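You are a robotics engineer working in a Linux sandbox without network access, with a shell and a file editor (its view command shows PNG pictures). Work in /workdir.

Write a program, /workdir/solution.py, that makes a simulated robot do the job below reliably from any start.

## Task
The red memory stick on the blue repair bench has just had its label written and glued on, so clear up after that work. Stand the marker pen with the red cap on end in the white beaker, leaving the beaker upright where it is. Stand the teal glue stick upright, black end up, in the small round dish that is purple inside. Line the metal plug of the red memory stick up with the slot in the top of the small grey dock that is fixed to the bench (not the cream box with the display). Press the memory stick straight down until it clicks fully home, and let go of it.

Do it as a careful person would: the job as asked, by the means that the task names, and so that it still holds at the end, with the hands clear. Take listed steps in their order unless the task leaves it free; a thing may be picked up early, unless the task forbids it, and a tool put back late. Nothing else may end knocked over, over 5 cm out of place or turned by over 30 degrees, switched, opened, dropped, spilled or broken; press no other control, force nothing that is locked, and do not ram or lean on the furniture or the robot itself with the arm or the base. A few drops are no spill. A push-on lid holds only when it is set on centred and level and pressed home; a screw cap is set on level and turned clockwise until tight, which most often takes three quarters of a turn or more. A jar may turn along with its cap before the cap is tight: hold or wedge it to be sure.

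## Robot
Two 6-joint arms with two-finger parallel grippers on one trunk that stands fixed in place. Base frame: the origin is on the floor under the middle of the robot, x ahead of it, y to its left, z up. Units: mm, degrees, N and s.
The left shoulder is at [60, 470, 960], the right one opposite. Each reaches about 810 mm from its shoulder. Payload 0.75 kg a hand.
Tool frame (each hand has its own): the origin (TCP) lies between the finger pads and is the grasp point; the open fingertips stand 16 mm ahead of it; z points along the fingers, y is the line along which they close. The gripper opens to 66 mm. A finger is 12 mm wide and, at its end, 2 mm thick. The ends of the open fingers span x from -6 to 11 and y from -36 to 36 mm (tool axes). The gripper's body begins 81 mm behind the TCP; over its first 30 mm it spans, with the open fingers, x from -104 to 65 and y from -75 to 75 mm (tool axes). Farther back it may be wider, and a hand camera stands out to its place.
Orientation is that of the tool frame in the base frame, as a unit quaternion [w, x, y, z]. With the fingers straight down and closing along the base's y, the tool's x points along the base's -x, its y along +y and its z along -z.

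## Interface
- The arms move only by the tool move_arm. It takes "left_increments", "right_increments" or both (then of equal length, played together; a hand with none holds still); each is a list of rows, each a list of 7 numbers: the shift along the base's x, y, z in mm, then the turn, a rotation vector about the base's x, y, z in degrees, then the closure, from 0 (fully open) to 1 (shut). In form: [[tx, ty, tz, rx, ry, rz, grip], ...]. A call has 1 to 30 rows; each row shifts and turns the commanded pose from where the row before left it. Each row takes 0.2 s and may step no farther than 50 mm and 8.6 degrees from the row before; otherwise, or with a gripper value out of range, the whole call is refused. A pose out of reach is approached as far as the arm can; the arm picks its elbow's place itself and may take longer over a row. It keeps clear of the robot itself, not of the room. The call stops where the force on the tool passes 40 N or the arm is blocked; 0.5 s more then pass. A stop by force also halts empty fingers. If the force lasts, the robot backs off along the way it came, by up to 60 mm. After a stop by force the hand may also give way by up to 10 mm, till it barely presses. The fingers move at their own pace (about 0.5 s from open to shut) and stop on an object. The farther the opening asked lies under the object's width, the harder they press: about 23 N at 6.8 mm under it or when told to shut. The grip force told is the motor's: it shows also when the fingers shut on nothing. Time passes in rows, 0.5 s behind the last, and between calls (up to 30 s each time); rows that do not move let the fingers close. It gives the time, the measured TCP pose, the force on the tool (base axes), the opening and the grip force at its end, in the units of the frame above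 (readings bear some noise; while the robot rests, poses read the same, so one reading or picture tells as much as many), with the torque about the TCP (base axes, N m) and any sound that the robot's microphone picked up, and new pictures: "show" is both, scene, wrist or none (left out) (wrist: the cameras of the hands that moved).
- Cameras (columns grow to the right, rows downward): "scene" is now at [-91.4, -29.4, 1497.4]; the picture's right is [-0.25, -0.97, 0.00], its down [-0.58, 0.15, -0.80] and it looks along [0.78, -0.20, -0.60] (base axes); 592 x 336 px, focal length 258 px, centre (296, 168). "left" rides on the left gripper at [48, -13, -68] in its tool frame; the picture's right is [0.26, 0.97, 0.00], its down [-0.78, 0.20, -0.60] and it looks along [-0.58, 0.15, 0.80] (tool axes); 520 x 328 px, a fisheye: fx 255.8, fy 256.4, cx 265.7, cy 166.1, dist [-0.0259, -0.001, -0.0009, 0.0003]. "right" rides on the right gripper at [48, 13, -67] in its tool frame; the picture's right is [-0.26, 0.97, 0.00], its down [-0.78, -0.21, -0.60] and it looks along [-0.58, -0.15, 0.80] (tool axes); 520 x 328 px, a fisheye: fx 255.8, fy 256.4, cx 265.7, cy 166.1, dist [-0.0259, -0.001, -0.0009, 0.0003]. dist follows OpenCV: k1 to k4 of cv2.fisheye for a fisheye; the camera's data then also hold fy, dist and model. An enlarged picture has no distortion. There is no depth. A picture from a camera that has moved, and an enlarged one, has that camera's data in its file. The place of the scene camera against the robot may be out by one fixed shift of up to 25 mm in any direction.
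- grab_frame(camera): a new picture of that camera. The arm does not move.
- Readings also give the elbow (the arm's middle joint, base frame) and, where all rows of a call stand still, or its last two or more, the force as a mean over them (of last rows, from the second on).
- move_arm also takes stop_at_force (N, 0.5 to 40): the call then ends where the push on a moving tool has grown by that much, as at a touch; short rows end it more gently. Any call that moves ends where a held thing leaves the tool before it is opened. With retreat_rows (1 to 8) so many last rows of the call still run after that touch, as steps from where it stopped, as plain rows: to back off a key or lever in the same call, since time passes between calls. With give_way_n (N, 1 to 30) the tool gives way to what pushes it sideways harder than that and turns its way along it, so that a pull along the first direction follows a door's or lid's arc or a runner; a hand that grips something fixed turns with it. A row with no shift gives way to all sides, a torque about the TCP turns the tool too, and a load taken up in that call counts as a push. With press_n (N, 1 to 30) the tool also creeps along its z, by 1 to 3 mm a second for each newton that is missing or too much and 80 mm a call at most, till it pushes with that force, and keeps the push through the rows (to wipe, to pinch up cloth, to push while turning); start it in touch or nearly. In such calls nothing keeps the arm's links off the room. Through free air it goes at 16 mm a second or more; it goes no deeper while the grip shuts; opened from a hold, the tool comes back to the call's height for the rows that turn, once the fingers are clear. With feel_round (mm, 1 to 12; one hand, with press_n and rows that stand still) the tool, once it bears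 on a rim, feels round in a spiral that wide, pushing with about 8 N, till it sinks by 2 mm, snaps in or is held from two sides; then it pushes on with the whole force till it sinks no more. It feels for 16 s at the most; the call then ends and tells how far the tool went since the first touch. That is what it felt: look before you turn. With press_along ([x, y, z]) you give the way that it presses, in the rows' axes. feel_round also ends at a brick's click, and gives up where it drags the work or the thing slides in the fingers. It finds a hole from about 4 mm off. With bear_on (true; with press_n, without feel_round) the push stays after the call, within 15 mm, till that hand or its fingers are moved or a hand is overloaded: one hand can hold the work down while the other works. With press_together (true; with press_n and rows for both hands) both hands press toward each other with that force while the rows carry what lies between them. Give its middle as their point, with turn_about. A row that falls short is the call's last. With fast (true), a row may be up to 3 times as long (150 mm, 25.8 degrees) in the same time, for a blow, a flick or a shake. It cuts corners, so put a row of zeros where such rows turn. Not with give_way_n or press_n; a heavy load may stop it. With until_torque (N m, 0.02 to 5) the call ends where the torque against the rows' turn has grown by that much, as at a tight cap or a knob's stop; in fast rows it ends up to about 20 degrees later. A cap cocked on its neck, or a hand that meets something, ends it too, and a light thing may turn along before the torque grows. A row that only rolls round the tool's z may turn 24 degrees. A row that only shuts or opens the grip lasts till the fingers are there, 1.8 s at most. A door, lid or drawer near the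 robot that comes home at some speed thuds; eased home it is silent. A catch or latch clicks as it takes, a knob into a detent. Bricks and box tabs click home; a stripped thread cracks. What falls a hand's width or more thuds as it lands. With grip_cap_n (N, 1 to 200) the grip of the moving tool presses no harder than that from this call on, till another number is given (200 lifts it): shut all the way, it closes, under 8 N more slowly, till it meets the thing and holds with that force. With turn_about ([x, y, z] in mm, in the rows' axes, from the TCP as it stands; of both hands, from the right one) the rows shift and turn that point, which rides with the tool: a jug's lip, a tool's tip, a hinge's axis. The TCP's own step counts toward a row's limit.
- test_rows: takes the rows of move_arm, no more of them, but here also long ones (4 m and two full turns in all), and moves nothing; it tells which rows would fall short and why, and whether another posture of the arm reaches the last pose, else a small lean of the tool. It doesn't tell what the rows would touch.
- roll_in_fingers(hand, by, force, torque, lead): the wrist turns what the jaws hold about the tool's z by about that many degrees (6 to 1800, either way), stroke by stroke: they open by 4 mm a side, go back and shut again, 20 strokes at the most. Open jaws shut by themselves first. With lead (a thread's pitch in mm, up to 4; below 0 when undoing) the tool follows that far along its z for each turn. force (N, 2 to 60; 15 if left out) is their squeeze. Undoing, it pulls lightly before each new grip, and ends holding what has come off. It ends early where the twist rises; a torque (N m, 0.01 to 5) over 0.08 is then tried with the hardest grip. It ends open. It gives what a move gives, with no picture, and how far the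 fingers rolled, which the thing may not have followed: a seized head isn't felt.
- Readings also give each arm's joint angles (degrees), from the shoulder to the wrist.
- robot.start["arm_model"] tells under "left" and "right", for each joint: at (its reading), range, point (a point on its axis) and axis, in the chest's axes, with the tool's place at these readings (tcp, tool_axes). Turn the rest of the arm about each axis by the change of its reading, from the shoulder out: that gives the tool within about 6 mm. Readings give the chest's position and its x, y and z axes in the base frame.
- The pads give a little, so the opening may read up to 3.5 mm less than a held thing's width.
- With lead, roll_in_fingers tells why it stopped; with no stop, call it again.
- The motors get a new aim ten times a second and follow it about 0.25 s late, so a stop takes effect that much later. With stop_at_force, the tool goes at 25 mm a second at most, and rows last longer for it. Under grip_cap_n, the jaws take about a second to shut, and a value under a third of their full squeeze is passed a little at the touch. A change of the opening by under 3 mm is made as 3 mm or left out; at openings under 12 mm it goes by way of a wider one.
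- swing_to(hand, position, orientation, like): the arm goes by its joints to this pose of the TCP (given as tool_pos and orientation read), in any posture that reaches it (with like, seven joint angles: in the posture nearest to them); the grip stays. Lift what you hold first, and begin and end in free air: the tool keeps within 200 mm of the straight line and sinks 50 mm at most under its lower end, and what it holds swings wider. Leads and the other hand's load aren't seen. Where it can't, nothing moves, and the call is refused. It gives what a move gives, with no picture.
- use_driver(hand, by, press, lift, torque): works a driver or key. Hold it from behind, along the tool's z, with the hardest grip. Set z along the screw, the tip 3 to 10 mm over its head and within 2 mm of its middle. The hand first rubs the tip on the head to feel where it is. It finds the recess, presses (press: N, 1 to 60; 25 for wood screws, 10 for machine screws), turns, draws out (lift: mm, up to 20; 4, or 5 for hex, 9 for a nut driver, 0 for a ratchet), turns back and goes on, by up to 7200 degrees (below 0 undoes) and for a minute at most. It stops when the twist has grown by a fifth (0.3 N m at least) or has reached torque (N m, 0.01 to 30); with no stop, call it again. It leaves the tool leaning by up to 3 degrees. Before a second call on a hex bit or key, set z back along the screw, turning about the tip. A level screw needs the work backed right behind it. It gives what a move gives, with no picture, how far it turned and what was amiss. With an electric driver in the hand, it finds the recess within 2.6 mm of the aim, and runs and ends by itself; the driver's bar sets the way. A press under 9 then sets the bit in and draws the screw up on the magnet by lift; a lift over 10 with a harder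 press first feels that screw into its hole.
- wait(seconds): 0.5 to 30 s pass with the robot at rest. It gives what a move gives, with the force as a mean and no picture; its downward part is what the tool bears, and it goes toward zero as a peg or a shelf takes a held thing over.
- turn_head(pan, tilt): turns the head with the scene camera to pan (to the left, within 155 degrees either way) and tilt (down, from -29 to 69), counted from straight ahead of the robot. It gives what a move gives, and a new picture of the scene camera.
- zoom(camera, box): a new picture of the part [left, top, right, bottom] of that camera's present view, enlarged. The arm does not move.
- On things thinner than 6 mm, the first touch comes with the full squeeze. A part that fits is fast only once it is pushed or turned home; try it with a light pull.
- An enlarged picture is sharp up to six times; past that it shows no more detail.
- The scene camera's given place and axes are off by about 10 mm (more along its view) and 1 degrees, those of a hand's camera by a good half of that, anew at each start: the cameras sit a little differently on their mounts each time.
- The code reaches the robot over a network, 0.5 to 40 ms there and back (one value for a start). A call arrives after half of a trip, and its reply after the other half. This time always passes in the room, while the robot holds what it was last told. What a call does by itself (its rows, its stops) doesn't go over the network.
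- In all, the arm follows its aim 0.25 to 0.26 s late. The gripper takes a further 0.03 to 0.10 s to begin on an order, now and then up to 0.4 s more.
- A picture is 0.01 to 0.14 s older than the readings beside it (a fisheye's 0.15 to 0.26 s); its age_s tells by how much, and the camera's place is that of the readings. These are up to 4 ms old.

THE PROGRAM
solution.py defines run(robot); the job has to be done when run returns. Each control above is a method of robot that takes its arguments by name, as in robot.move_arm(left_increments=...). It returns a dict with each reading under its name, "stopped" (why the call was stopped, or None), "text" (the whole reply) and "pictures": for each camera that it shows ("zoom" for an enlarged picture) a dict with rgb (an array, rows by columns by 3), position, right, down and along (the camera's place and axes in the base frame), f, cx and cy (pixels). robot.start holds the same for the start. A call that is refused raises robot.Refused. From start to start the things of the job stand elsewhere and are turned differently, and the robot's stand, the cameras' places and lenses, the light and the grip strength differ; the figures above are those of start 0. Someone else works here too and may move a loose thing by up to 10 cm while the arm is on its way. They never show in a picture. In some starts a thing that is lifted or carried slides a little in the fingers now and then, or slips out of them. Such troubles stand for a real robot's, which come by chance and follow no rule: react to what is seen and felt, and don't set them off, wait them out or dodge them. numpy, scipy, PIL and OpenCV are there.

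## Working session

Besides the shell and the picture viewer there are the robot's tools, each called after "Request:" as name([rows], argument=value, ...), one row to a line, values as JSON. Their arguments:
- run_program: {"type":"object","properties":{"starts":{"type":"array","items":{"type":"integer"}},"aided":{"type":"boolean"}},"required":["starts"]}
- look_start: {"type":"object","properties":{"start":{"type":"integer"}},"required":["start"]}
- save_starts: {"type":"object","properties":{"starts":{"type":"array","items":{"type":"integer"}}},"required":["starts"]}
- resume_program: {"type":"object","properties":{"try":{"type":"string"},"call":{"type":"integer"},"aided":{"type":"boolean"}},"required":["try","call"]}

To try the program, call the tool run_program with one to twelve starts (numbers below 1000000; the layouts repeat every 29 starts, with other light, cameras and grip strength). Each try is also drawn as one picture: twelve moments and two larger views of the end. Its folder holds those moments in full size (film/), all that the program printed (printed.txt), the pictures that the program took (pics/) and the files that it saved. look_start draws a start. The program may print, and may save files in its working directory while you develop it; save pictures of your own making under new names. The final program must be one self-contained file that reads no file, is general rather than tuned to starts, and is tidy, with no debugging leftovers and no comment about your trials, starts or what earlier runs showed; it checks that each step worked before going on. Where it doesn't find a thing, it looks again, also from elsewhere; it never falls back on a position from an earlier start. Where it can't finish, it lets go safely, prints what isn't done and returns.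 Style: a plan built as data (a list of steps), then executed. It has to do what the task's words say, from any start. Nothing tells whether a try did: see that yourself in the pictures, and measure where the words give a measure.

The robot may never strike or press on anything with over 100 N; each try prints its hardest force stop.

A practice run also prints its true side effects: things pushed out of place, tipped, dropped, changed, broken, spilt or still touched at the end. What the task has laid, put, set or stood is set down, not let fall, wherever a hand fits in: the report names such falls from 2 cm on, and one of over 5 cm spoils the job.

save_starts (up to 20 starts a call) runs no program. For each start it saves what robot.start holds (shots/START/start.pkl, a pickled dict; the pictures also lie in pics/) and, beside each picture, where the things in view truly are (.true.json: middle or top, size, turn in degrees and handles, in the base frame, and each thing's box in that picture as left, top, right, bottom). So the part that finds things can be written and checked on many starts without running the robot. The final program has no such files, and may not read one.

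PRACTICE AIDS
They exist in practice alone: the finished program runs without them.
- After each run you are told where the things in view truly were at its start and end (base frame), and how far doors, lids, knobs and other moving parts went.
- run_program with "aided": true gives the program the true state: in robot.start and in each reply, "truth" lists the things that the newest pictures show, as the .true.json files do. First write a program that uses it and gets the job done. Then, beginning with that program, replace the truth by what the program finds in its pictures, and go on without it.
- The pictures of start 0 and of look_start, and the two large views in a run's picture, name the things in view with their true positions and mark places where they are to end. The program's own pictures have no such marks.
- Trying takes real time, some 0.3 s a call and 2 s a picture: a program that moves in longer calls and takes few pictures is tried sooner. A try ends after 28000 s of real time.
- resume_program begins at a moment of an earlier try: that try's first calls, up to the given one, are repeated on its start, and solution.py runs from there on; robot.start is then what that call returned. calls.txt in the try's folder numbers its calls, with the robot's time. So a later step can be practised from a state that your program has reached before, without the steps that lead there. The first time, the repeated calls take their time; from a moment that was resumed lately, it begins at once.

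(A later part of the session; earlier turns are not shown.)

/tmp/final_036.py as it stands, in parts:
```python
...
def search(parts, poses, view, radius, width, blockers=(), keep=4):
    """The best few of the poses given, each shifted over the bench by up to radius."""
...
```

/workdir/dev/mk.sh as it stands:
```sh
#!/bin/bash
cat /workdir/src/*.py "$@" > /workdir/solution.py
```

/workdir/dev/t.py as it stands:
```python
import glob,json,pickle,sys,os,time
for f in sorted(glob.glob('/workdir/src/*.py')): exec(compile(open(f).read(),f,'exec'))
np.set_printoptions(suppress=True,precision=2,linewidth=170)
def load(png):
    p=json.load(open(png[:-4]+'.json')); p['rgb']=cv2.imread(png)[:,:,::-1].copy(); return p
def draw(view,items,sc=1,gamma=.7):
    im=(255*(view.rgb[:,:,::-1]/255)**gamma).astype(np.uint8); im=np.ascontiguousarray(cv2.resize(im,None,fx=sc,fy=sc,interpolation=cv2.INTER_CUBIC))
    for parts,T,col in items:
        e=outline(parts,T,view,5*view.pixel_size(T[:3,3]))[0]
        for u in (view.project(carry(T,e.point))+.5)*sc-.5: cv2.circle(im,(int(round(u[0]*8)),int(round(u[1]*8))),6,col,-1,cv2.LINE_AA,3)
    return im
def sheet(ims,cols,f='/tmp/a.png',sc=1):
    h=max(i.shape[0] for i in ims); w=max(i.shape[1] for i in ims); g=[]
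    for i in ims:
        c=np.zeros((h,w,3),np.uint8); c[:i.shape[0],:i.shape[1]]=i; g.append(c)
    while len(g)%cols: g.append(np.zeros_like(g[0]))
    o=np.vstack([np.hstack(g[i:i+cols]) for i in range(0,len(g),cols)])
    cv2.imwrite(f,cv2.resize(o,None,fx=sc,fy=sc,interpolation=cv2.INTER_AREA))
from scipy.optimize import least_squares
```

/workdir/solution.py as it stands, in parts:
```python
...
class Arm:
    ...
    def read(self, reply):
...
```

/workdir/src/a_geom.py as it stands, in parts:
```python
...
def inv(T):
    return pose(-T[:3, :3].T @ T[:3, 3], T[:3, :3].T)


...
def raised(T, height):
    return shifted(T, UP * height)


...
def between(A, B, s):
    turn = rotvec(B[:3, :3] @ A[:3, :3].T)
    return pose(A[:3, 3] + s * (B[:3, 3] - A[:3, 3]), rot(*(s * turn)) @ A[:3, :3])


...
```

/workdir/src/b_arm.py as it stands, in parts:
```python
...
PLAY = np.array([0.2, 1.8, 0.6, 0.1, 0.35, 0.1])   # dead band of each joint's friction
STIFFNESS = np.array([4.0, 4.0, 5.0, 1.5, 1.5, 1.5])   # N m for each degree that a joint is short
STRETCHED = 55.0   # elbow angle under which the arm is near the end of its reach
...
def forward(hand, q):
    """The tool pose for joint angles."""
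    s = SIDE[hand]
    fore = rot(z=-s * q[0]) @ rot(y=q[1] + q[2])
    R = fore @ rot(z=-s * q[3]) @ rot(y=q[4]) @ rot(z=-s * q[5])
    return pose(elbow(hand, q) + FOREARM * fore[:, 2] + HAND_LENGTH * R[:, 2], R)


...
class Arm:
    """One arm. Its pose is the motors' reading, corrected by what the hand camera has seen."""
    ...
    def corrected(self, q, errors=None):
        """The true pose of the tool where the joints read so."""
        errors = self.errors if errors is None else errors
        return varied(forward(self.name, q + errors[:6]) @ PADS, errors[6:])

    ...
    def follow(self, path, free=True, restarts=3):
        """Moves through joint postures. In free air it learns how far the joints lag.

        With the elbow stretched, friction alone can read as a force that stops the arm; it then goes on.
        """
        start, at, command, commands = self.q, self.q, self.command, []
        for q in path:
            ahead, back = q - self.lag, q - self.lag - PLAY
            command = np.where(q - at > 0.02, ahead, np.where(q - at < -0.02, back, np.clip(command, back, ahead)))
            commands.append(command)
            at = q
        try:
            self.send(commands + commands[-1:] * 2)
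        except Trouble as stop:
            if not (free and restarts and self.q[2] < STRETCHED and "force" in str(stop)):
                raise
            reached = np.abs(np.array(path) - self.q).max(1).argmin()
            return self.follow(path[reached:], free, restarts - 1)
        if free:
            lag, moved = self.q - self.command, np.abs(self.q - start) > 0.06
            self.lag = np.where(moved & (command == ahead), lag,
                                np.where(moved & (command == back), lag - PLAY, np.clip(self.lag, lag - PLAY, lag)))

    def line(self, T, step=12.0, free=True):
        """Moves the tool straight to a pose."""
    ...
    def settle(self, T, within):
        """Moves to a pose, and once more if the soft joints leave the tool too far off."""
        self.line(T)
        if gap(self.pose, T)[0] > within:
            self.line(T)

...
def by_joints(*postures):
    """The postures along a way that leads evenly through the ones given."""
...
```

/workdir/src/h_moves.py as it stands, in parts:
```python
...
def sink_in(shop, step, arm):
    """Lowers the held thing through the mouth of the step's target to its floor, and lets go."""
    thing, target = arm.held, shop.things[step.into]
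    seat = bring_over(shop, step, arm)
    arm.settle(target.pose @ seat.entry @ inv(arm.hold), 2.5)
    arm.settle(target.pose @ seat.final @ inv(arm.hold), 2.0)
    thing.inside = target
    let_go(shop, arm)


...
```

Request:
resume_program(try="040_start121", call=99, aided=true)

```text
start 121: the program ran to its end; ended at 194 s after 1 calls; force stops 0; side effects: marker is still touched; picture: runs/041_start121/film.png
truly, at the start (base frame, mm): marker pen middle [521.0, -43.0, 909.0], turned -36.0 degrees; rinsing beaker middle [680.0, -175.0, 960.0], turned 106.0 degrees; bed glue dauber middle [564.0, 216.0, 949.0], turned 39.0 degrees; glue dish middle [524.0, 76.0, 906.0], turned 136.0 degrees; memory stick dock middle [587.0, 163.0, 915.0], turned -135.0 degrees; first aid cabinet door middle [464.0, -606.0, 1530.0], turned to 0.0 degrees (shut 0.0, open 105.0)
truly, at the end (base frame, mm): marker pen middle [679.0, -173.0, 1118.0], turned -2.0 degrees; rinsing beaker middle [680.0, -175.0, 960.0], turned 106.0 degrees; bed glue dauber middle [564.0, 216.0, 949.0], turned 39.0 degrees; glue dish middle [524.0, 76.0, 906.0], turned 136.0 degrees; memory stick dock middle [587.0, 163.0, 915.0], turned -135.0 degrees; memory stick writer plug middle [909.0, -301.0, 1090.0], turned -135.0 degrees; memory stick writer cord middle [841.0, -204.0, 932.0]; writer file dial middle [732.0, 88.0, 950.0], turned to 0.0 degrees (shut 0.0, open 120.0); memory stick middle [453.0, 85.0, 904.0], turned 135.0 degrees
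truly, parts that move: first aid cabinet door turns from 0 (shut) to 105 (open) degrees: 0 at the start, 0 to 0 on the way, 0 at the end; writer file dial turns from 0 (shut) to 120 (open) degrees: 0 at the start, 0 to 0 on the way, 0 at the end
right_tool_pos: [669.9, -177.7, 1171.9]
right_force: [-7.0, -3.8, -1.4]
right_joint angles: [29.2, 43.5, 0.0, 17.8, -13.7, 63.2, -161.7]
```

Request:
resume_program(try="040_start121", call=101, aided=true)

```text
start 121: the program ran to its end; ended at 199 s after 1 calls; force stops 0; side effects: marker is still touched; picture: runs/042_start121/film.png
truly, at the start (base frame, mm): marker pen middle [521.0, -43.0, 909.0], turned -36.0 degrees; rinsing beaker middle [680.0, -175.0, 960.0], turned 106.0 degrees; bed glue dauber middle [564.0, 216.0, 949.0], turned 39.0 degrees; glue dish middle [524.0, 76.0, 906.0], turned 136.0 degrees; memory stick dock middle [587.0, 163.0, 915.0], turned -135.0 degrees; first aid cabinet door middle [464.0, -606.0, 1530.0], turned to 0.0 degrees (shut 0.0, open 105.0)
truly, at the end (base frame, mm): marker pen middle [676.0, -174.0, 978.0], turned -83.0 degrees; rinsing beaker middle [667.0, -175.0, 960.0], turned 106.0 degrees; bed glue dauber middle [564.0, 216.0, 949.0], turned 39.0 degrees; glue dish middle [524.0, 76.0, 906.0], turned 136.0 degrees; memory stick dock middle [587.0, 163.0, 915.0], turned -135.0 degrees; memory stick writer cord middle [841.0, -204.0, 932.0]; writer copy button middle [688.0, 45.0, 944.0], slid to -0.0 (shut 0.0, open 3.0); memory stick writer plug middle [909.0, -301.0, 1090.0], turned -135.0 degrees; writer file dial middle [732.0, 88.0, 950.0], turned to 0.0 degrees (shut 0.0, open 120.0); memory stick middle [453.0, 85.0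, 904.0], turned 135.0 degrees; laptop power button middle [929.0, 109.0, 909.0], slid to -0.0 (shut 0.0, open 2.0)
truly, parts that move: first aid cabinet door turns from 0 (shut) to 105 (open) degrees: 0 at the start, 0 to 0 on the way, 0 at the end; writer copy button slides from 0 (shut) to 3 (open) mm: -0 at the start, -0 to -0 on the way, -0 at the end; writer file dial turns from 0 (shut) to 120 (open) degrees: 0 at the start, 0 to 0 on the way, 0 at the end; laptop power button slides from 0 (shut) to 2 (open) mm: -0 at the start, -0 to -0 on the way, -0 at the end
right_tool_pos: [668.1, -180.5, 1032.6]
right_force: [-18.7, -11.8, -3.6]
right_joint angles: [29.2, 33.2, 0.0, 63.5, -25.8, 30.5, -144.8]
```

Request:
resume_program(try="040_start121", call=103, aided=true)

```text
start 121: the program ran to its end; ended at 202 s after 1 calls; force stops 0; side effects: none; picture: runs/043_start121/film.png
truly, at the start (base frame, mm): marker pen middle [521.0, -43.0, 909.0], turned -36.0 degrees; rinsing beaker middle [680.0, -175.0, 960.0], turned 106.0 degrees; bed glue dauber middle [564.0, 216.0, 949.0], turned 39.0 degrees; glue dish middle [524.0, 76.0, 906.0], turned 136.0 degrees; memory stick dock middle [587.0, 163.0, 915.0], turned -135.0 degrees; first aid cabinet door middle [464.0, -606.0, 1530.0], turned to 0.0 degrees (shut 0.0, open 105.0)
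truly, at the end (base frame, mm): marker pen middle [675.0, -175.0, 971.0], turned 10.0 degrees; rinsing beaker middle [667.0, -175.0, 960.0], turned 106.0 degrees; bed glue dauber middle [564.0, 216.0, 949.0], turned 39.0 degrees; glue dish middle [524.0, 76.0, 906.0], turned 136.0 degrees; memory stick dock middle [587.0, 163.0, 915.0], turned -135.0 degrees; memory stick writer cord middle [841.0, -204.0, 932.0]; memory stick writer plug middle [909.0, -301.0, 1090.0], turned -135.0 degrees; writer copy button middle [688.0, 45.0, 944.0], slid to -0.0 (shut 0.0, open 3.0); writer file dial middle [732.0, 88.0, 950.0], turned to 0.0 degrees (shut 0.0, open 120.0); memory stick middle [453.0, 85.0, 904.0], turned 135.0 degrees
truly, parts that move: first aid cabinet door turns from 0 (shut) to 105 (open) degrees: 0 at the start, 0 to 0 on the way, 0 at the end; writer copy button slides from 0 (shut) to 3 (open) mm: -0 at the start, -0 to -0 on the way, -0 at the end; writer file dial turns from 0 (shut) to 120 (open) degrees: 0 at the start, 0 to 0 on the way, 0 at the end
right_tool_pos: [672.5, -182.2, 1088.5]
right_force: [-20.7, -11.6, -6.9]
right_joint angles: [29.2, 33.8, 0.0, 51.9, -21.5, 41.0, -150.5]
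```

```bash
cd /workdir; cp /tmp/final_036.py solution.py; python3 - <<'E'
exec(open('/workdir/dev/t.py').read())
fs=['runs/040_start121/pics/113_zoom.png','runs/040_start121/pics/114_zoom.png']+[sorted(glob.glob(f'runs/{n}_start121/pics/*zoom.png'))[-1] for n in('041','042','043')]
sheet([cv2.resize((255*(cv2.imread(f)/255)**.7).astype(np.uint8),None,fx=.75,fy=.75) for f in fs],5)
E
```

```text
(no output)
```

View /tmp/a.png

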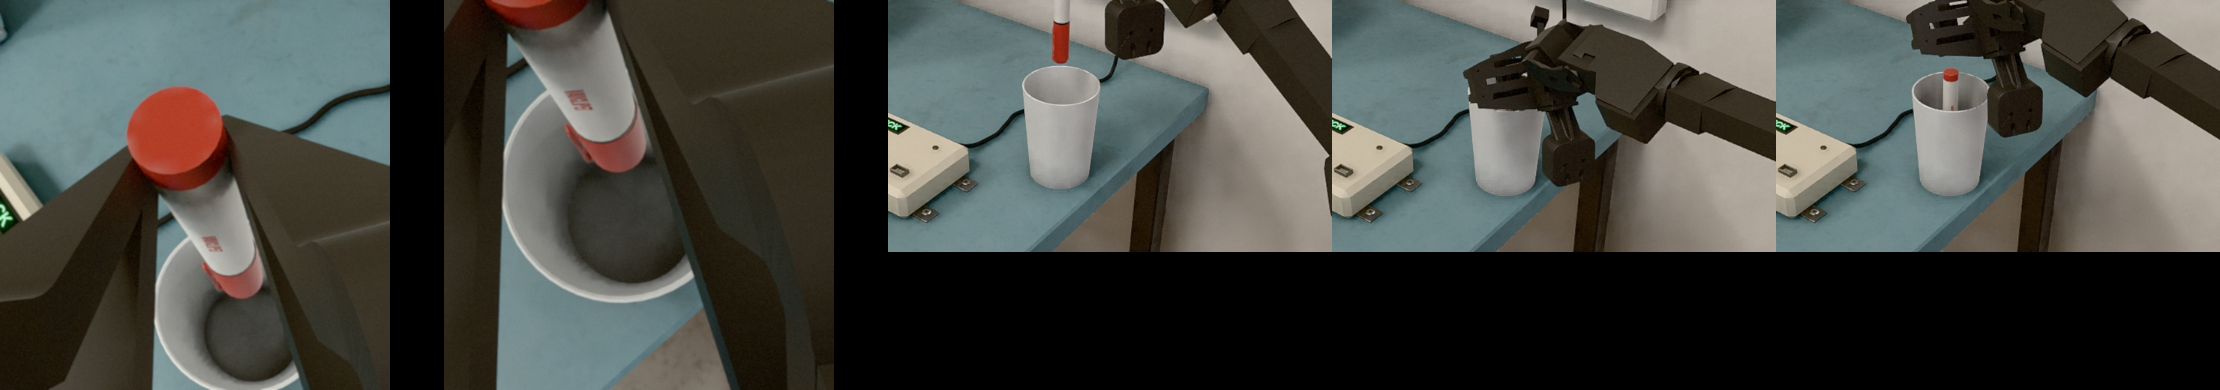

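```bash
cd /workdir; cat > solution.py <<'E'
def run(robot):
    for line in robot.start["text"].split("\n"):
        if line.startswith(("right_tool", "right_force", "right_joint a", "stop", "heard")):
            print(line)
E
```

```text
(no output)
```

Request:
resume_program(try="040_start121", call=100, aided=true)

```text
start 121: the program ran to its end; ended at 197 s after 0 calls; force stops 0; side effects: marker is still touched; picture: runs/044_start121/film.png
truly, at the start (base frame, mm): marker pen middle [521.0, -43.0, 909.0], turned -36.0 degrees; rinsing beaker middle [680.0, -175.0, 960.0], turned 106.0 degrees; bed glue dauber middle [564.0, 216.0, 949.0], turned 39.0 degrees; glue dish middle [524.0, 76.0, 906.0], turned 136.0 degrees; memory stick dock middle [587.0, 163.0, 915.0], turned -135.0 degrees; first aid cabinet door middle [464.0, -606.0, 1530.0], turned to 0.0 degrees (shut 0.0, open 105.0)
truly, at the end (base frame, mm): marker pen middle [643.0, -175.0, 971.0], turned -167.0 degrees; rinsing beaker middle [667.0, -175.0, 960.0], turned 106.0 degrees; bed glue dauber middle [564.0, 216.0, 949.0], turned 39.0 degrees; glue dish middle [524.0, 76.0, 906.0], turned 136.0 degrees; memory stick dock middle [587.0, 163.0, 915.0], turned -135.0 degrees; memory stick writer cord middle [841.0, -204.0, 932.0]; writer copy button middle [688.0, 45.0, 944.0], slid to -0.0 (shut 0.0, open 3.0); writer file dial middle [732.0, 88.0, 950.0], turned to 0.0 degrees (shut 0.0, open 120.0); memory stick writer plug middle [909.0, -301.0, 1090.0], turned -135.0 degrees; memory stick middle [453.0, 85.0, 904.0], turned 135.0 degrees; laptop power button middle [929.0, 109.0, 909.0], slid to -0.0 (shut 0.0, open 2.0)
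truly, parts that move: first aid cabinet door turns from 0 (shut) to 105 (open) degrees: 0 at the start, 0 to 0 on the way, 0 at the end; writer copy button slides from 0 (shut) to 3 (open) mm: -0 at the start, -0 to -0 on the way, -0 at the end; writer file dial turns from 0 (shut) to 120 (open) degrees: 0 at the start, 0 to 0 on the way, 0 at the end; laptop power button slides from 0 (shut) to 2 (open) mm: -0 at the start, -0 to -0 on the way, -0 at the end
right_tool_pos: [635.8, -183.0, 1025.7]
right_force: [12.0, 7.4, 9.4]
right_joint angles: [29.2, 26.4, 0.0, 76.3, -22.8, 23.1, -148.2]
```

```bash
cd /workdir; cp /tmp/final_036.py solution.py; cat > /tmp/s.py <<'E'
import glob,re,numpy as np
rows=[]
for f in sorted(glob.glob('/workdir/runs/0[23]*/log.txt')):
    L=open(f).read().split('\n')
    for i,l in enumerate(L):
        if 'sight right beaker' in l or 'sight left beaker' in l:
            blk=[]
            for m in L[i+1:i+9]:
                if 'let_go' in m: break
                g=re.search(r'line err \[(.*?)\].* jr (-?\d+)',m)
                if g: blk.append((np.array(g[1].split(),float),int(g[2])))
            if blk: rows.append((blk[0][1],max(np.hypot(*b[0][:2]) for b in blk),f.split('/')[3],[(b[0].tolist(),b[1]) for b in blk]))
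rows.sort(key=lambda r:-r[1])
print(len(rows))
for r in rows[:6]: print(r[0],round(r[1],1),r[2],r[3])
for lo,hi in((-20,3),(3,10),(10,20),(20,99)):
    e=[r[1] for r in rows if lo<=r[0]<hi]; print(lo,hi,len(e),np.round(np.percentile(e,[50,90,100]),1) if e else '')
E
python3 /tmp/s.py
```

```text
77
21 9.2 025_start0 [([-1.5, 0.1, 3.6], 21), ([-0.9, 0.2, 0.7], 21), ([-2.4, -8.9, -6.5], 20), ([-0.8, -1.5, 4.4], 21)]
21 9.2 024_start34 [([1.5, 0.9, -7.2], 21), ([-0.1, 1.6, -1.4], 20), ([-8.6, 3.2, 5.4], 17), ([0.5, 0.1, -0.8], 18)]
36 9.2 029_start18 [([-3.4, -0.0, 1.0], 36), ([-1.2, -1.6, 3.1], 36), ([-9.1, -1.1, -2.1], 27), ([0.2, -0.3, -2.3], 28)]
23 8.8 035_start2064 [([0.7, 0.8, -8.1], 23), ([1.2, 0.4, -1.0], 22), ([-8.1, 3.4, 2.4], 14), ([0.1, 0.6, 0.2], 16)]
18 8.5 027_start76 [([-0.1, -2.0, -7.4], 18), ([-0.7, -1.0, 0.9], 19), ([-1.9, -8.3, -0.8], 17), ([-0.1, -0.4, 3.9], 18)]
36 7.9 024_start38 [([-3.0, 2.0, -1.1], 36), ([-1.6, -0.9, 4.0], 37), ([-7.9, 0.8, -1.5], 23), ([-0.1, -1.2, -1.8], 24)]
-20 3 0 
3 10 0 
10 20 34 [5.5 6.6 8.5]
20 99 43 [5.1 7.9 9.2]
```

```bash
cd /workdir; cat > dev/stretch.py <<'E'

def run(robot):
    np.set_printoptions(suppress=True,precision=1)
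    arm=Arm(robot,'left')
    def say(n,T): print(n,'q',arm.q[[1,2,4]],'lag',arm.lag[[1,2,4]],'err',(arm.pose-T)[:3,3])
    for el in (45,25,14):
        q=np.array([29.2,40.-el/2,el,-13.7,80.-el/2,-161.7]); T=arm.corrected(q)
        arm.follow(by_joints(arm.q,q)); say('travel %d'%el,T)
        arm.line(T); arm.line(T); say(' settle',T)
        B=raised(T,-130); arm.line(B); say(' down',B); arm.line(B)
E
dev/mk.sh dev/stretch.py; python3 - <<'E'
exec(open('/workdir/dev/t.py').read())
for el in (45,25,14): print(forward('left',np.array([29.2,40.-el/2,el,-13.7,80.-el/2,-161.7]))[:3,3])
E
```

```text
[ 589.27  219.97 1271.1 ]
[ 604.47  215.84 1285.53]
[ 607.74  215.77 1287.88]
```

Request:
run_program(starts=[5], aided=true)

```text
start 5: the program ran to its end; ended at 34 s after 15 calls; force stops 0; side effects: none; picture: runs/045_start5/film.png
truly, at the start (base frame, mm): marker pen middle [521.0, -43.0, 909.0], turned -36.0 degrees; rinsing beaker middle [680.0, -175.0, 960.0], turned 106.0 degrees; bed glue dauber middle [564.0, 216.0, 949.0], turned 39.0 degrees; glue dish middle [524.0, 76.0, 906.0], turned 136.0 degrees; memory stick dock middle [587.0, 163.0, 915.0], turned -135.0 degrees; first aid cabinet door middle [464.0, -606.0, 1530.0], turned to 0.0 degrees (shut 0.0, open 105.0)
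truly, at the end (base frame, mm): marker pen middle [521.0, -43.0, 909.0], turned -36.0 degrees; rinsing beaker middle [680.0, -175.0, 960.0], turned 106.0 degrees; bed glue dauber middle [564.0, 216.0, 949.0], turned 39.0 degrees; glue dish middle [524.0, 76.0, 906.0], turned 136.0 degrees; memory stick dock middle [587.0, 163.0, 915.0], turned -135.0 degrees; writer file dial middle [732.0, 88.0, 950.0], turned to 0.0 degrees (shut 0.0, open 120.0); writer copy button middle [688.0, 45.0, 944.0], slid to -0.0 (shut 0.0, open 3.0); timing belt middle [742.0, 332.0, 903.0], turned -133.0 degrees; memory stick middle [453.0, 85.0, 904.0], turned 135.0 degrees; first aid cabinet door middle [464.0, -606.0, 1530.0], turned to 0.0 degrees (shut 0.0, open 105.0); timing belt middle [863.0, 453.0, 903.0], turned -135.0 degrees
truly, parts that move: first aid cabinet door turns from 0 (shut) to 105 (open) degrees: 0 at the start, 0 to 0 on the way, 0 at the end; writer file dial turns from 0 (shut) to 120 (open) degrees: 0 at the start, 0 to 0 on the way, 0 at the end; writer copy button slides from 0 (shut) to 3 (open) mm: -0 at the start, -0 to -0 on the way, -0 at the end
travel 45 q [19.3 43.4 59.7] lag [ 0.9 -1.9  2. ] err [  3.7  -2.8 -13.1]
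 settle q [17.5 45.3 57.1] lag [ 1.3 -1.8  1.8] err [ 1.4  0.6 -1.1]
 down q [ 9.6 81.9 29.6] lag [ 1.3 -0.8  1.5] err [-4.3  0.7  1.1]
travel 25 q [33.9 14.9 71.9] lag [  6.9 -10.8   6.1] err [11.1 -3.9 -9.9]
 settle q [31.  20.9 69.3] lag [ 3.3 -7.4  4.3] err [  8.5  -4.9 -12.6]
 down q [11.3 80.4 31.5] lag [ 0.8 -0.4  1.6] err [-15.    3.2 -23.3]
travel 14 q [33.1 15.7 70.3] lag [ 0.7  0.3 -0.8] err [ 9.3  2.5 -2.9]
 settle q [30.1 20.5 70. ] lag [-1.5  4.8 -2.7] err [-0.  -1.  -5.8]
 down q [18.2 66.5 37.9] lag [ 2.  -0.6 -0. ] err [13.  -6.2 -0.8]
```

```bash
cd /workdir; cp /tmp/final_036.py solution.py
```

```text
(no output)
```

```bash
cd /workdir; python3 - <<'E'
p='src/b_arm.py'; s=open(p).read()
s=s.replace('''STIFFNESS =''','''ELBOW_LAG = (-2.0, 0.5)   # the range in which the elbow comes to rest against its command
BENDING = np.array([0, -0.5, 1, 0, -0.5, 0])   # a change of posture that hardly moves the tool of a straight arm
STIFFNESS =''')
s=s.replace('''np.clip(self.lag, lag - PLAY, lag)))
''','''np.clip(self.lag, lag - PLAY, lag)))
            self.lag -= BENDING * (self.lag[2] - np.clip(self.lag[2], *ELBOW_LAG))
''')
open(p,'w').write(s)
p='src/h_moves.py'; s=open(p).read()
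old='''    arm.settle(target.pose @ seat.entry @ inv(arm.hold), 2.5)
    arm.settle(target.pose @ seat.final @ inv(arm.hold), 2.0)
'''
new='''    for share in (0, 0.3, 0.7, 1):
        arm.settle(target.pose @ between(seat.entry, seat.final, share) @ inv(arm.hold), 2.5)
'''
assert old in s
open(p,'w').write(s.replace(old,new))
E
dev/mk.sh dev/stretch.py
```

```text
(no output)
```

Request:
run_program(starts=[5], aided=true)

```text
start 5: the program ran to its end; ended at 36 s after 15 calls; force stops 0; side effects: none; picture: runs/046_start5/film.png
truly, at the start (base frame, mm): marker pen middle [521.0, -43.0, 909.0], turned -36.0 degrees; rinsing beaker middle [680.0, -175.0, 960.0], turned 106.0 degrees; bed glue dauber middle [564.0, 216.0, 949.0], turned 39.0 degrees; glue dish middle [524.0, 76.0, 906.0], turned 136.0 degrees; memory stick dock middle [587.0, 163.0, 915.0], turned -135.0 degrees; first aid cabinet door middle [464.0, -606.0, 1530.0], turned to 0.0 degrees (shut 0.0, open 105.0)
truly, at the end (base frame, mm): marker pen middle [521.0, -43.0, 909.0], turned -36.0 degrees; rinsing beaker middle [680.0, -175.0, 960.0], turned 106.0 degrees; bed glue dauber middle [564.0, 216.0, 949.0], turned 39.0 degrees; glue dish middle [524.0, 76.0, 906.0], turned 136.0 degrees; memory stick dock middle [587.0, 163.0, 915.0], turned -135.0 degrees; writer file dial middle [732.0, 88.0, 950.0], turned to 0.0 degrees (shut 0.0, open 120.0); writer copy button middle [688.0, 45.0, 944.0], slid to -0.0 (shut 0.0, open 3.0); memory stick middle [453.0, 85.0, 904.0], turned 135.0 degrees; timing belt middle [742.0, 332.0, 903.0], turned -133.0 degrees; first aid cabinet door middle [464.0, -606.0, 1530.0], turned to 0.0 degrees (shut 0.0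, open 105.0); timing belt middle [863.0, 453.0, 903.0], turned -135.0 degrees
truly, parts that move: first aid cabinet door turns from 0 (shut) to 105 (open) degrees: 0 at the start, 0 to 0 on the way, 0 at the end; writer file dial turns from 0 (shut) to 120 (open) degrees: 0 at the start, 0 to 0 on the way, 0 at the end; writer copy button slides from 0 (shut) to 3 (open) mm: -0 at the start, -0 to -0 on the way, -0 at the end
travel 45 q [19.3 43.4 59.7] lag [ 0.9 -1.9  2. ] err [  3.7  -2.8 -13.1]
 settle q [17.7 45.  57.3] lag [ 1.4 -2.   2. ] err [ 1.5  0.4 -1.1]
 down q [ 9.5 82.  29.4] lag [ 1.4 -0.9  1.5] err [-4.8  0.4  1.5]
travel 25 q [32.7 16.8 71.4] lag [ 2.2 -2.   2. ] err [ 9.1 -1.8 -8.4]
 settle q [28.  22.1 68.3] lag [-0.1 -2.   1.7] err [-3.   1.6 13.1]
 down q [14.6 74.5 33.8] lag [ 0.6 -0.9  1.2] err [  1.3  -1.2 -16.2]
travel 14 q [33.  15.3 70.9] lag [ 0.9  0.3 -0.6] err [ 6.7  2.6 -0.4]
 settle q [29.5 13.2 73.5] lag [-0.2 -0.5  0.2] err [-20.6  12.9  40. ]
 down q [16.8 71.4 35.5] lag [ 1.9 -1.   0.3] err [  6.3  -4.3 -18.7]
```

```bash
cd /workdir; cp /tmp/final_036.py solution.py
```

```text
(no output)
```

```bash
cd /workdir; md5sum solution.py /tmp/final_036.py; ls src dev; wc -l src/*.py; cat dev/mk.sh; cat src/*.py > /tmp/cur.py; diff /tmp/cur.py /tmp/final_036.py
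```

```text
63f3f1af84491e70ce7e175a67c9dca9  solution.py
63f3f1af84491e70ce7e175a67c9dca9  /tmp/final_036.py
dev:
bias.py
box.py
col.py
cover.py
dbg.py
e1.py
e10.py
e11.py
e12.py
e13.py
e2.py
e3.py
e4.py
e5.py
e6.py
e7.py
e8.py
e9.py
ends.py
fault.py
fault2.py
finds.py
fing.py
holds.py
holds2.py
hues.py
kal.py
kal2.py
lay.py
lib.py
marg.py
mk.sh
old_b_arm.py
old_c_shape.py
old_d_view.py
plan.py
plt.py
prof.py
route.py
shape.py
shape2.py
shape3.py
stiff.py
stretch.py
sum.sh
t.py
teal.py
vs.py
wide.py

src:
a_geom.py
b_arm.py
c_shape.py
d_view.py
e_things.py
f_look.py
g_plan.py
h_moves.py
i_plug.py
x_check.py
y_steps.py
z_run.py
  105 src/a_geom.py
  200 src/b_arm.py
   84 src/c_shape.py
  224 src/d_view.py
  105 src/e_things.py
  281 src/f_look.py
  199 src/g_plan.py
  131 src/h_moves.py
   61 src/i_plug.py
   35 src/x_check.py
   30 src/y_steps.py
  129 src/z_run.py
 1584 total
#!/bin/bash
cat /workdir/src/*.py "$@" > /workdir/solution.py
113,114d112
< ELBOW_LAG = (-2.0, 0.5)   # the range in which the elbow comes to rest against its command
< BENDING = np.array([0, -0.5, 1, 0, -0.5, 0])   # a change of posture that hardly moves the tool of a straight arm
278d275
<             self.lag -= BENDING * (self.lag[2] - np.clip(self.lag[2], *ELBOW_LAG))
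1316,1317c1313,1314
<     for share in (0, 0.3, 0.7, 1):
<         arm.settle(target.pose @ between(seat.entry, seat.final, share) @ inv(arm.hold), 2.5)
---
>     arm.settle(target.pose @ seat.entry @ inv(arm.hold), 2.5)
>     arm.settle(target.pose @ seat.final @ inv(arm.hold), 2.0)
```

```bash
cd /workdir; cat src/a_geom.py src/b_arm.py src/c_shape.py
```

```text
"""Clears up after labelling a memory stick: pen into the beaker, glue stick into the dish, stick into its dock.

Things are found by fitting their shapes to the pictures: with the scene camera first, then with the camera
of the hand that works on them. The steps are listed in PLAN. The whole job is looked over before each step,
and the first step that is not seen to be done is carried out, so whatever slips or is moved is dealt with.

Units are mm, degrees and N. A pose is a 4 x 4 matrix, in the base frame unless something else is said.
"""
import heapq
import itertools
import re
from collections import namedtuple
from functools import lru_cache

import cv2
import numpy as np
from scipy.ndimage import gaussian_filter1d
from scipy.spatial import ConvexHull
from scipy.spatial.transform import Rotation

# ---------------------------------------------------------------- geometry

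UP = np.array([0.0, 0.0, 1.0])


def unit(v):
    v = np.asarray(v, float)
    return v / (np.linalg.norm(v, axis=-1, keepdims=True) + 1e-12)


def rot(x=0.0, y=0.0, z=0.0):
    """Rotation matrix of a rotation vector in degrees."""
    return cv2.Rodrigues(np.radians([x, y, z]))[0]


def rotvec(R):
    return np.degrees(Rotation.from_matrix(R).as_rotvec())


def pose(p=(0, 0, 0), R=None):
    T = np.eye(4)
    T[:3, 3] = p
    if R is not None:
        T[:3, :3] = R
    return T


def inv(T):
    return pose(-T[:3, :3].T @ T[:3, 3], T[:3, :3].T)


def carry(T, points):
    """Points given in the frame of a pose, brought into the frame that the pose is given in."""
    return np.asarray(points, float) @ T[:3, :3].T + T[:3, 3]


def shifted(T, by):
    return pose(by) @ T


def raised(T, height):
    return shifted(T, UP * height)


def angle(a, b):
    return np.degrees(np.arccos(np.clip(unit(a) @ unit(b), -1, 1)))


def is_upright(T):
    return abs(T[2, 2]) > 0.8


def heading(v):
    return np.degrees(np.arctan2(v[1], v[0]))


def varied(T, change):
    """A pose shifted by change[:3] and turned about its origin by change[3:]."""
    return pose(T[:3, 3] + change[:3], rot(*change[3:]) @ T[:3, :3])


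def straying(T, expected):
    """The change that varies the expected pose into T."""
    return np.r_[T[:3, 3] - expected[:3, 3], rotvec(T[:3, :3] @ expected[:3, :3].T)]


def gap(A, B):
    """Distance and angle between two poses."""
    return np.linalg.norm(A[:3, 3] - B[:3, 3]), np.linalg.norm(rotvec(A[:3, :3] @ B[:3, :3].T))


def close(A, B, distance, turn):
    return np.all(np.less(gap(A, B), (distance, turn)))


def between(A, B, s):
    turn = rotvec(B[:3, :3] @ A[:3, :3].T)
    return pose(A[:3, 3] + s * (B[:3, 3] - A[:3, 3]), rot(*(s * turn)) @ A[:3, :3])


def leaning(towards, tilt, spin=0.0):
    """Tool axes with the fingers leaning from straight down towards a heading."""
    return rot(z=towards) @ rot(y=180.0 - tilt) @ rot(z=spin)


# -------------------------------------------------------------------- arms

SIDE = {"left": 1, "right": -1}
UPPER_ARM, FOREARM, HAND_LENGTH, ARM_OFFSET = 305.9, 300.0, 200.0, 11.2
JOINT_LOW = np.array([-120.0, -95.0, 24.0, -165.0, 9.0, -168.0])
JOINT_HIGH = np.array([120.0, 66.0, 165.0, 165.0, 121.0, 168.0])
PLAY = np.array([0.2, 1.8, 0.6, 0.1, 0.35, 0.1])   # dead band of each joint's friction
ELBOW_LAG = (-2.0, 0.5)   # the range in which the elbow comes to rest against its command
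BENDING = np.array([0, -0.5, 1, 0, -0.5, 0])   # a change of posture that hardly moves the tool of a straight arm
STIFFNESS = np.array([4.0, 4.0, 5.0, 1.5, 1.5, 1.5])   # N m for each degree that a joint is short
STRETCHED = 55.0   # elbow angle under which the arm is near the end of its reach
FULL_OPENING = 66.0
PADS = pose((3.0, 0.0, 0.0))   # the middle of the fingertips, against the tool frame of the readings
# Deviations of what may be wrong with a reading: the six joints' zeros, then a shift and a turn
# of the whole. The first line holds before the hand camera has been used, the second from look to look.
FIRST_DOUBT = np.array([1.2, 0.5, 0.5, 2.2, 2.2, 2.2, 15, 15, 4, 0.3, 0.3, 0.3])
NEW_DOUBT = np.array([0, 0, 0, 0, 0, 0, 1.5, 1.5, 1.5, 0.6, 0.6, 0.6])


class Trouble(Exception):
    """A step did not work out; it may be tried again."""


def shoulder(hand):
    return np.array([60.0, 470.0 * SIDE[hand], 960.0])


def elbow(hand, q):
    link = rot(z=-SIDE[hand] * q[0]) @ rot(y=q[1] + ARM_OFFSET)
    return shoulder(hand) + UPPER_ARM * link[:, 2]


def forward(hand, q):
    """The tool pose for joint angles."""
    s = SIDE[hand]
    fore = rot(z=-s * q[0]) @ rot(y=q[1] + q[2])
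    R = fore @ rot(z=-s * q[3]) @ rot(y=q[4]) @ rot(z=-s * q[5])
    return pose(elbow(hand, q) + FOREARM * fore[:, 2] + HAND_LENGTH * R[:, 2], R)


def wrist_height(hand, q):
    return carry(forward(hand, q), [0, 0, -HAND_LENGTH])[2]


def inverse(hand, T):
    """Joint angles for a tool pose, elbow up; the arm is straight where it is too far."""
    s = SIDE[hand]
    w = T[:3, 3] - HAND_LENGTH * T[:3, 2] - shoulder(hand)
    cosine = (w @ w - UPPER_ARM ** 2 - FOREARM ** 2) / (2 * UPPER_ARM * FOREARM)
    bend = np.arccos(np.clip(cosine, -1, 1))
    lift = np.degrees(np.arctan2(np.hypot(w[0], w[1]), w[2])
                      - np.arctan2(FOREARM * np.sin(bend), UPPER_ARM + FOREARM * np.cos(bend)))
    bend = np.degrees(bend)
    M = (rot(z=heading(w)) @ rot(y=lift + bend)).T @ T[:3, :3]
    return np.array([-s * heading(w), lift - ARM_OFFSET, bend + ARM_OFFSET, -s * heading(M[:, 2]),
                     angle(M[:, 2], UP), -s * heading((-M[2, 0], M[2, 1]))])


def levers(hand, q):
    """How far the tool moves for a degree of each joint."""
    return np.array([forward(hand, q + 0.01 * e)[:3, 3] - forward(hand, q)[:3, 3] for e in np.eye(6)]) / 0.01


def strain(hand, q, force):
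    """How far the joint commands must lead for the tool to push with a force."""
    return np.degrees(levers(hand, q)) @ force / 1000 / STIFFNESS


def joint_room(q):
    """Degrees left to the nearest end of a joint's useful range."""
    return min((q - JOINT_LOW).min(), (JOINT_HIGH - q).min())


class Arm:
    """One arm. Its pose is the motors' reading, corrected by what the hand camera has seen."""

    def __init__(self, robot, name):
        self.robot, self.name = robot, name
        self.errors, self.doubt = np.zeros(12), np.diag(FIRST_DOUBT ** 2)
        self.mount = None                 # correction of the camera's place on the hand
        self.held, self.hold = None, None   # the thing in the fingers and its pose in the tool frame
        self.sounds = []
        self.read(robot.start)
        self.camera = inv(self.measured) @ camera_pose(robot.start["pictures"][name])
        self.parked = np.r_[min(self.q[0], 20.0), self.q[1:]] + [0, -4, 12, 0, -8, 0]   # aside and drawn in
        self.grip = 1.0 - self.opening / FULL_OPENING
        self.command = self.q.copy()
        self.lag = -PLAY / 2   # where each joint comes to rest against its command, moving up

    def read(self, reply):
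        w, x, y, z = reply[self.name + "_orientation"]
        self.reply = reply
        self.measured = pose(reply[self.name + "_tool_pos"], Rotation.from_quat([x, y, z, w]).as_matrix())
        self.q = inverse(self.name, self.measured)
        self.opening = reply[self.name + "_opening"]
        for heard in re.findall(r"^heard.*", reply.get("text", ""), re.MULTILINE):
            self.sounds += re.findall(r"snap|click|pop", heard)

    @property
    def pose(self):
        return self.corrected(self.q)

    @property
    def berth(self):
        """How far the hand keeps off things on its way: farther until its camera has been used."""
        return FAR - 1 if self.mount is None else 22.0

    @property
    def clicked(self):
        """Whether a catch has been heard to take, and not to come undone since."""
        return self.sounds[-1:] in (["snap"], ["click"])

    def holding(self):
        return self.held is not None and 3 < self.opening < self.held.across(self.hold) + 8

    def corrected(self, q, errors=None):
        """The true pose of the tool where the joints read so."""
        errors = self.errors if errors is None else errors
        return varied(forward(self.name, q + errors[:6]) @ PADS, errors[6:])

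    def posture(self, T):
        """The joint readings at which the tool is truly in a pose."""
        return inverse(self.name, varied(T, -self.errors[6:]) @ inv(PADS)) - self.errors[:6]

    def truly_at(self, T):
        """Takes in where the tool is seen to be, by a Kalman step on the errors of the readings."""
        self.doubt += np.diag(NEW_DOUBT ** 2)
        slopes = np.array([straying(self.corrected(self.q, self.errors + 0.01 * e), self.pose)
                           for e in np.eye(12)]).T / 0.01
        gain = self.doubt @ slopes.T @ np.linalg.inv(slopes @ self.doubt @ slopes.T)
        for _ in range(3):
            self.errors += gain @ straying(T, self.pose)
        self.doubt -= gain @ slopes @ self.doubt

    def send(self, commands, **options):
        """Plays joint commands, one to a row, cut up where a row would be too long."""
        rows, last = [], forward(self.name, self.command)
        for q in commands:
            T = forward(self.name, q)
            step = np.r_[T[:3, 3] - last[:3, 3], rotvec(T[:3, :3] @ last[:3, :3].T)]
            n = 1 + int(max(np.linalg.norm(step[:3]) / 48, np.linalg.norm(step[3:]) / 8.4))
            rows += [[*map(float, step / n), float(np.clip(self.grip, 0, 1))]] * n
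            last = T
        self.command = np.array(commands[-1])
        for i in range(0, len(rows), 30):
            self.read(self.robot.move_arm(**{self.name + "_increments": rows[i:i + 30]}, **options))
            if self.reply["stopped"]:
                self.command = self.q - np.clip(0, self.lag, self.lag + PLAY)
                raise Trouble(f"the {self.name} arm was {self.reply['stopped']}")

    def follow(self, path, free=True, restarts=3):
        """Moves through joint postures. In free air it learns how far the joints lag.

        With the elbow stretched, friction alone can read as a force that stops the arm; it then goes on.
        """
        start, at, command, commands = self.q, self.q, self.command, []
        for q in path:
            ahead, back = q - self.lag, q - self.lag - PLAY
            command = np.where(q - at > 0.02, ahead, np.where(q - at < -0.02, back, np.clip(command, back, ahead)))
            commands.append(command)
            at = q
        try:
            self.send(commands + commands[-1:] * 2)
        except Trouble as stop:
            if not (free and restarts and self.q[2] < STRETCHED and "force" in str(stop)):
                raise
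            reached = np.abs(np.array(path) - self.q).max(1).argmin()
            return self.follow(path[reached:], free, restarts - 1)
        if free:
            lag, moved = self.q - self.command, np.abs(self.q - start) > 0.06
            self.lag = np.where(moved & (command == ahead), lag,
                                np.where(moved & (command == back), lag - PLAY, np.clip(self.lag, lag - PLAY, lag)))
            self.lag -= BENDING * (self.lag[2] - np.clip(self.lag[2], *ELBOW_LAG))

    def line(self, T, step=12.0, free=True):
        """Moves the tool straight to a pose."""
        distance, turn = gap(self.pose, T)
        n = 1 + int(max(distance / step, turn / 4))
        self.follow([self.posture(between(self.pose, T, i / n)) for i in range(1, n + 1)], free)

    def settle(self, T, within):
        """Moves to a pose, and once more if the soft joints leave the tool too far off."""
        self.line(T)
        if gap(self.pose, T)[0] > within:
            self.line(T)

    def set_opening(self, opening):
        self.grip = 1.0 - opening / FULL_OPENING
        self.send([self.command] * 3)


def by_joints(*postures):
    """The postures along a way that leads evenly through the ones given."""
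    path = []
    for a, b in zip(postures, postures[1:]):
        n = 1 + int(np.abs((b - a) / [3, 3, 4, 6, 5, 6]).max())
        path += [a + (b - a) * i / n for i in range(1, n + 1)]
    return path


# ------------------------------------------------------------------ shapes


def block(x, y, z, chamfer=0.0):
    """Corners of a box given by its ranges, with its edges chamfered."""
    corners = np.array(list(itertools.product(x, y, z)), float)
    if not chamfer:
        return corners
    inward = -np.sign(corners - corners.mean(0)) * chamfer
    return np.vstack([corners + inward * (1 - np.eye(3)[k]) for k in range(3)])


def turned(*profile, sides=32):
    """Corners of a body of revolution about z, from (radius, height) pairs."""
    a = np.arange(sides) * 2 * np.pi / sides
    return np.vstack([np.c_[r * np.cos(a), r * np.sin(a), np.full(sides, z)] for r, z in profile])


def ring(*profile, thick=3.5):
    """Corners of twelve staves that make a hollow wall about z, from its inner (radius, height) pairs."""
    stave = np.array([(r + out, r * side, z) for r, z in profile for out in (0, thick) for side in (-0.29, 0.29)])
    return [stave @ rot(z=a) for a in range(0, 360, 30)]


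Edges = namedtuple("Edges", "point direction outward rim part ends share")


class Part:
    """A convex piece of a thing, of one colour."""

    def __init__(self, colour, corners, creases=True):
        self.colour, self.corners = colour, corners
        hull = ConvexHull(corners)
        self.planes = np.unique(hull.equations.round(5), axis=0)
        normals, ends, faces = hull.equations[:, :3], [], []
        for f, (triangle, neighbours) in enumerate(zip(hull.simplices, hull.neighbors)):
            for k, g in enumerate(neighbours):
                if g > f and normals[f] @ normals[g] < 0.9999:
                    ends.append(np.delete(triangle, k))
                    faces.append(normals[[f, g]])
        self.ends, self.faces = np.array(ends), np.array(faces)
        self.sharp = creases & ((self.faces[:, 0] * self.faces[:, 1]).sum(1) < 0.85)

    def moved(self, T):
        return Part(self.colour, carry(T, self.corners))

    def depth(self, points):
        """Distance of points from the part, never too large; negative inside."""
        return (points @ self.planes[:, :3].T + self.planes[:, 3]).max(-1)

    def hides(self, points, eye, margin=-0.15):
        """For each point, whether the part lies between it and the eye."""
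        start = points @ self.planes[:, :3].T + self.planes[:, 3] - margin
        rate = (eye - points) @ self.planes[:, :3].T + 1e-9
        crossing = -start / rate
        return np.where(rate < 0, crossing, 0).max(1).clip(0) < np.where(rate > 0, crossing, 1).min(1)

    def edges(self, eye, spacing, number):
        """Evenly spaced points on the rim and the creases as seen from the eye."""
        a, b = self.corners[self.ends[:, 0]], self.corners[self.ends[:, 1]]
        front = np.einsum("efk,ek->ef", self.faces, eye - a) > 0
        rim = front[:, 0] != front[:, 1]
        across = np.cross(b - a, unit(eye - a))
        length = np.linalg.norm(across, axis=1) * (rim | self.sharp & front[:, 0]) + 1e-9
        stations = np.arange(spacing / 2, length.sum(), spacing)
        k = np.searchsorted(length.cumsum(), stations)
        share = ((length.cumsum()[k] - stations) / length[k])[:, None]
        outward = unit(across) * np.sign((across * (a - self.corners.mean(0))).sum(1))[:, None]
        return Edges(a[k] + share * (b - a)[k], unit(b - a)[k], outward[k], rim[k],
                     np.full(len(k), number), self.ends[k], share)


def surface(parts, spacing):
    """Points spread over the surfaces of parts."""
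    points = []
    for part in parts:
        for a, b, c in part.corners[ConvexHull(part.corners).simplices]:
            n = 1 + int(np.linalg.norm([a - b, b - c, c - a], axis=1).max() / spacing)
            points += [a + (b - a) * i / n + (c - a) * j / n for i in range(n + 1) for j in range(n + 1 - i)]
    corners = np.vstack([part.corners for part in parts])
    _, first = np.unique(np.round(np.array(points) / spacing), axis=0, return_index=True)
    return np.vstack([corners, np.array(points)[first]])
```

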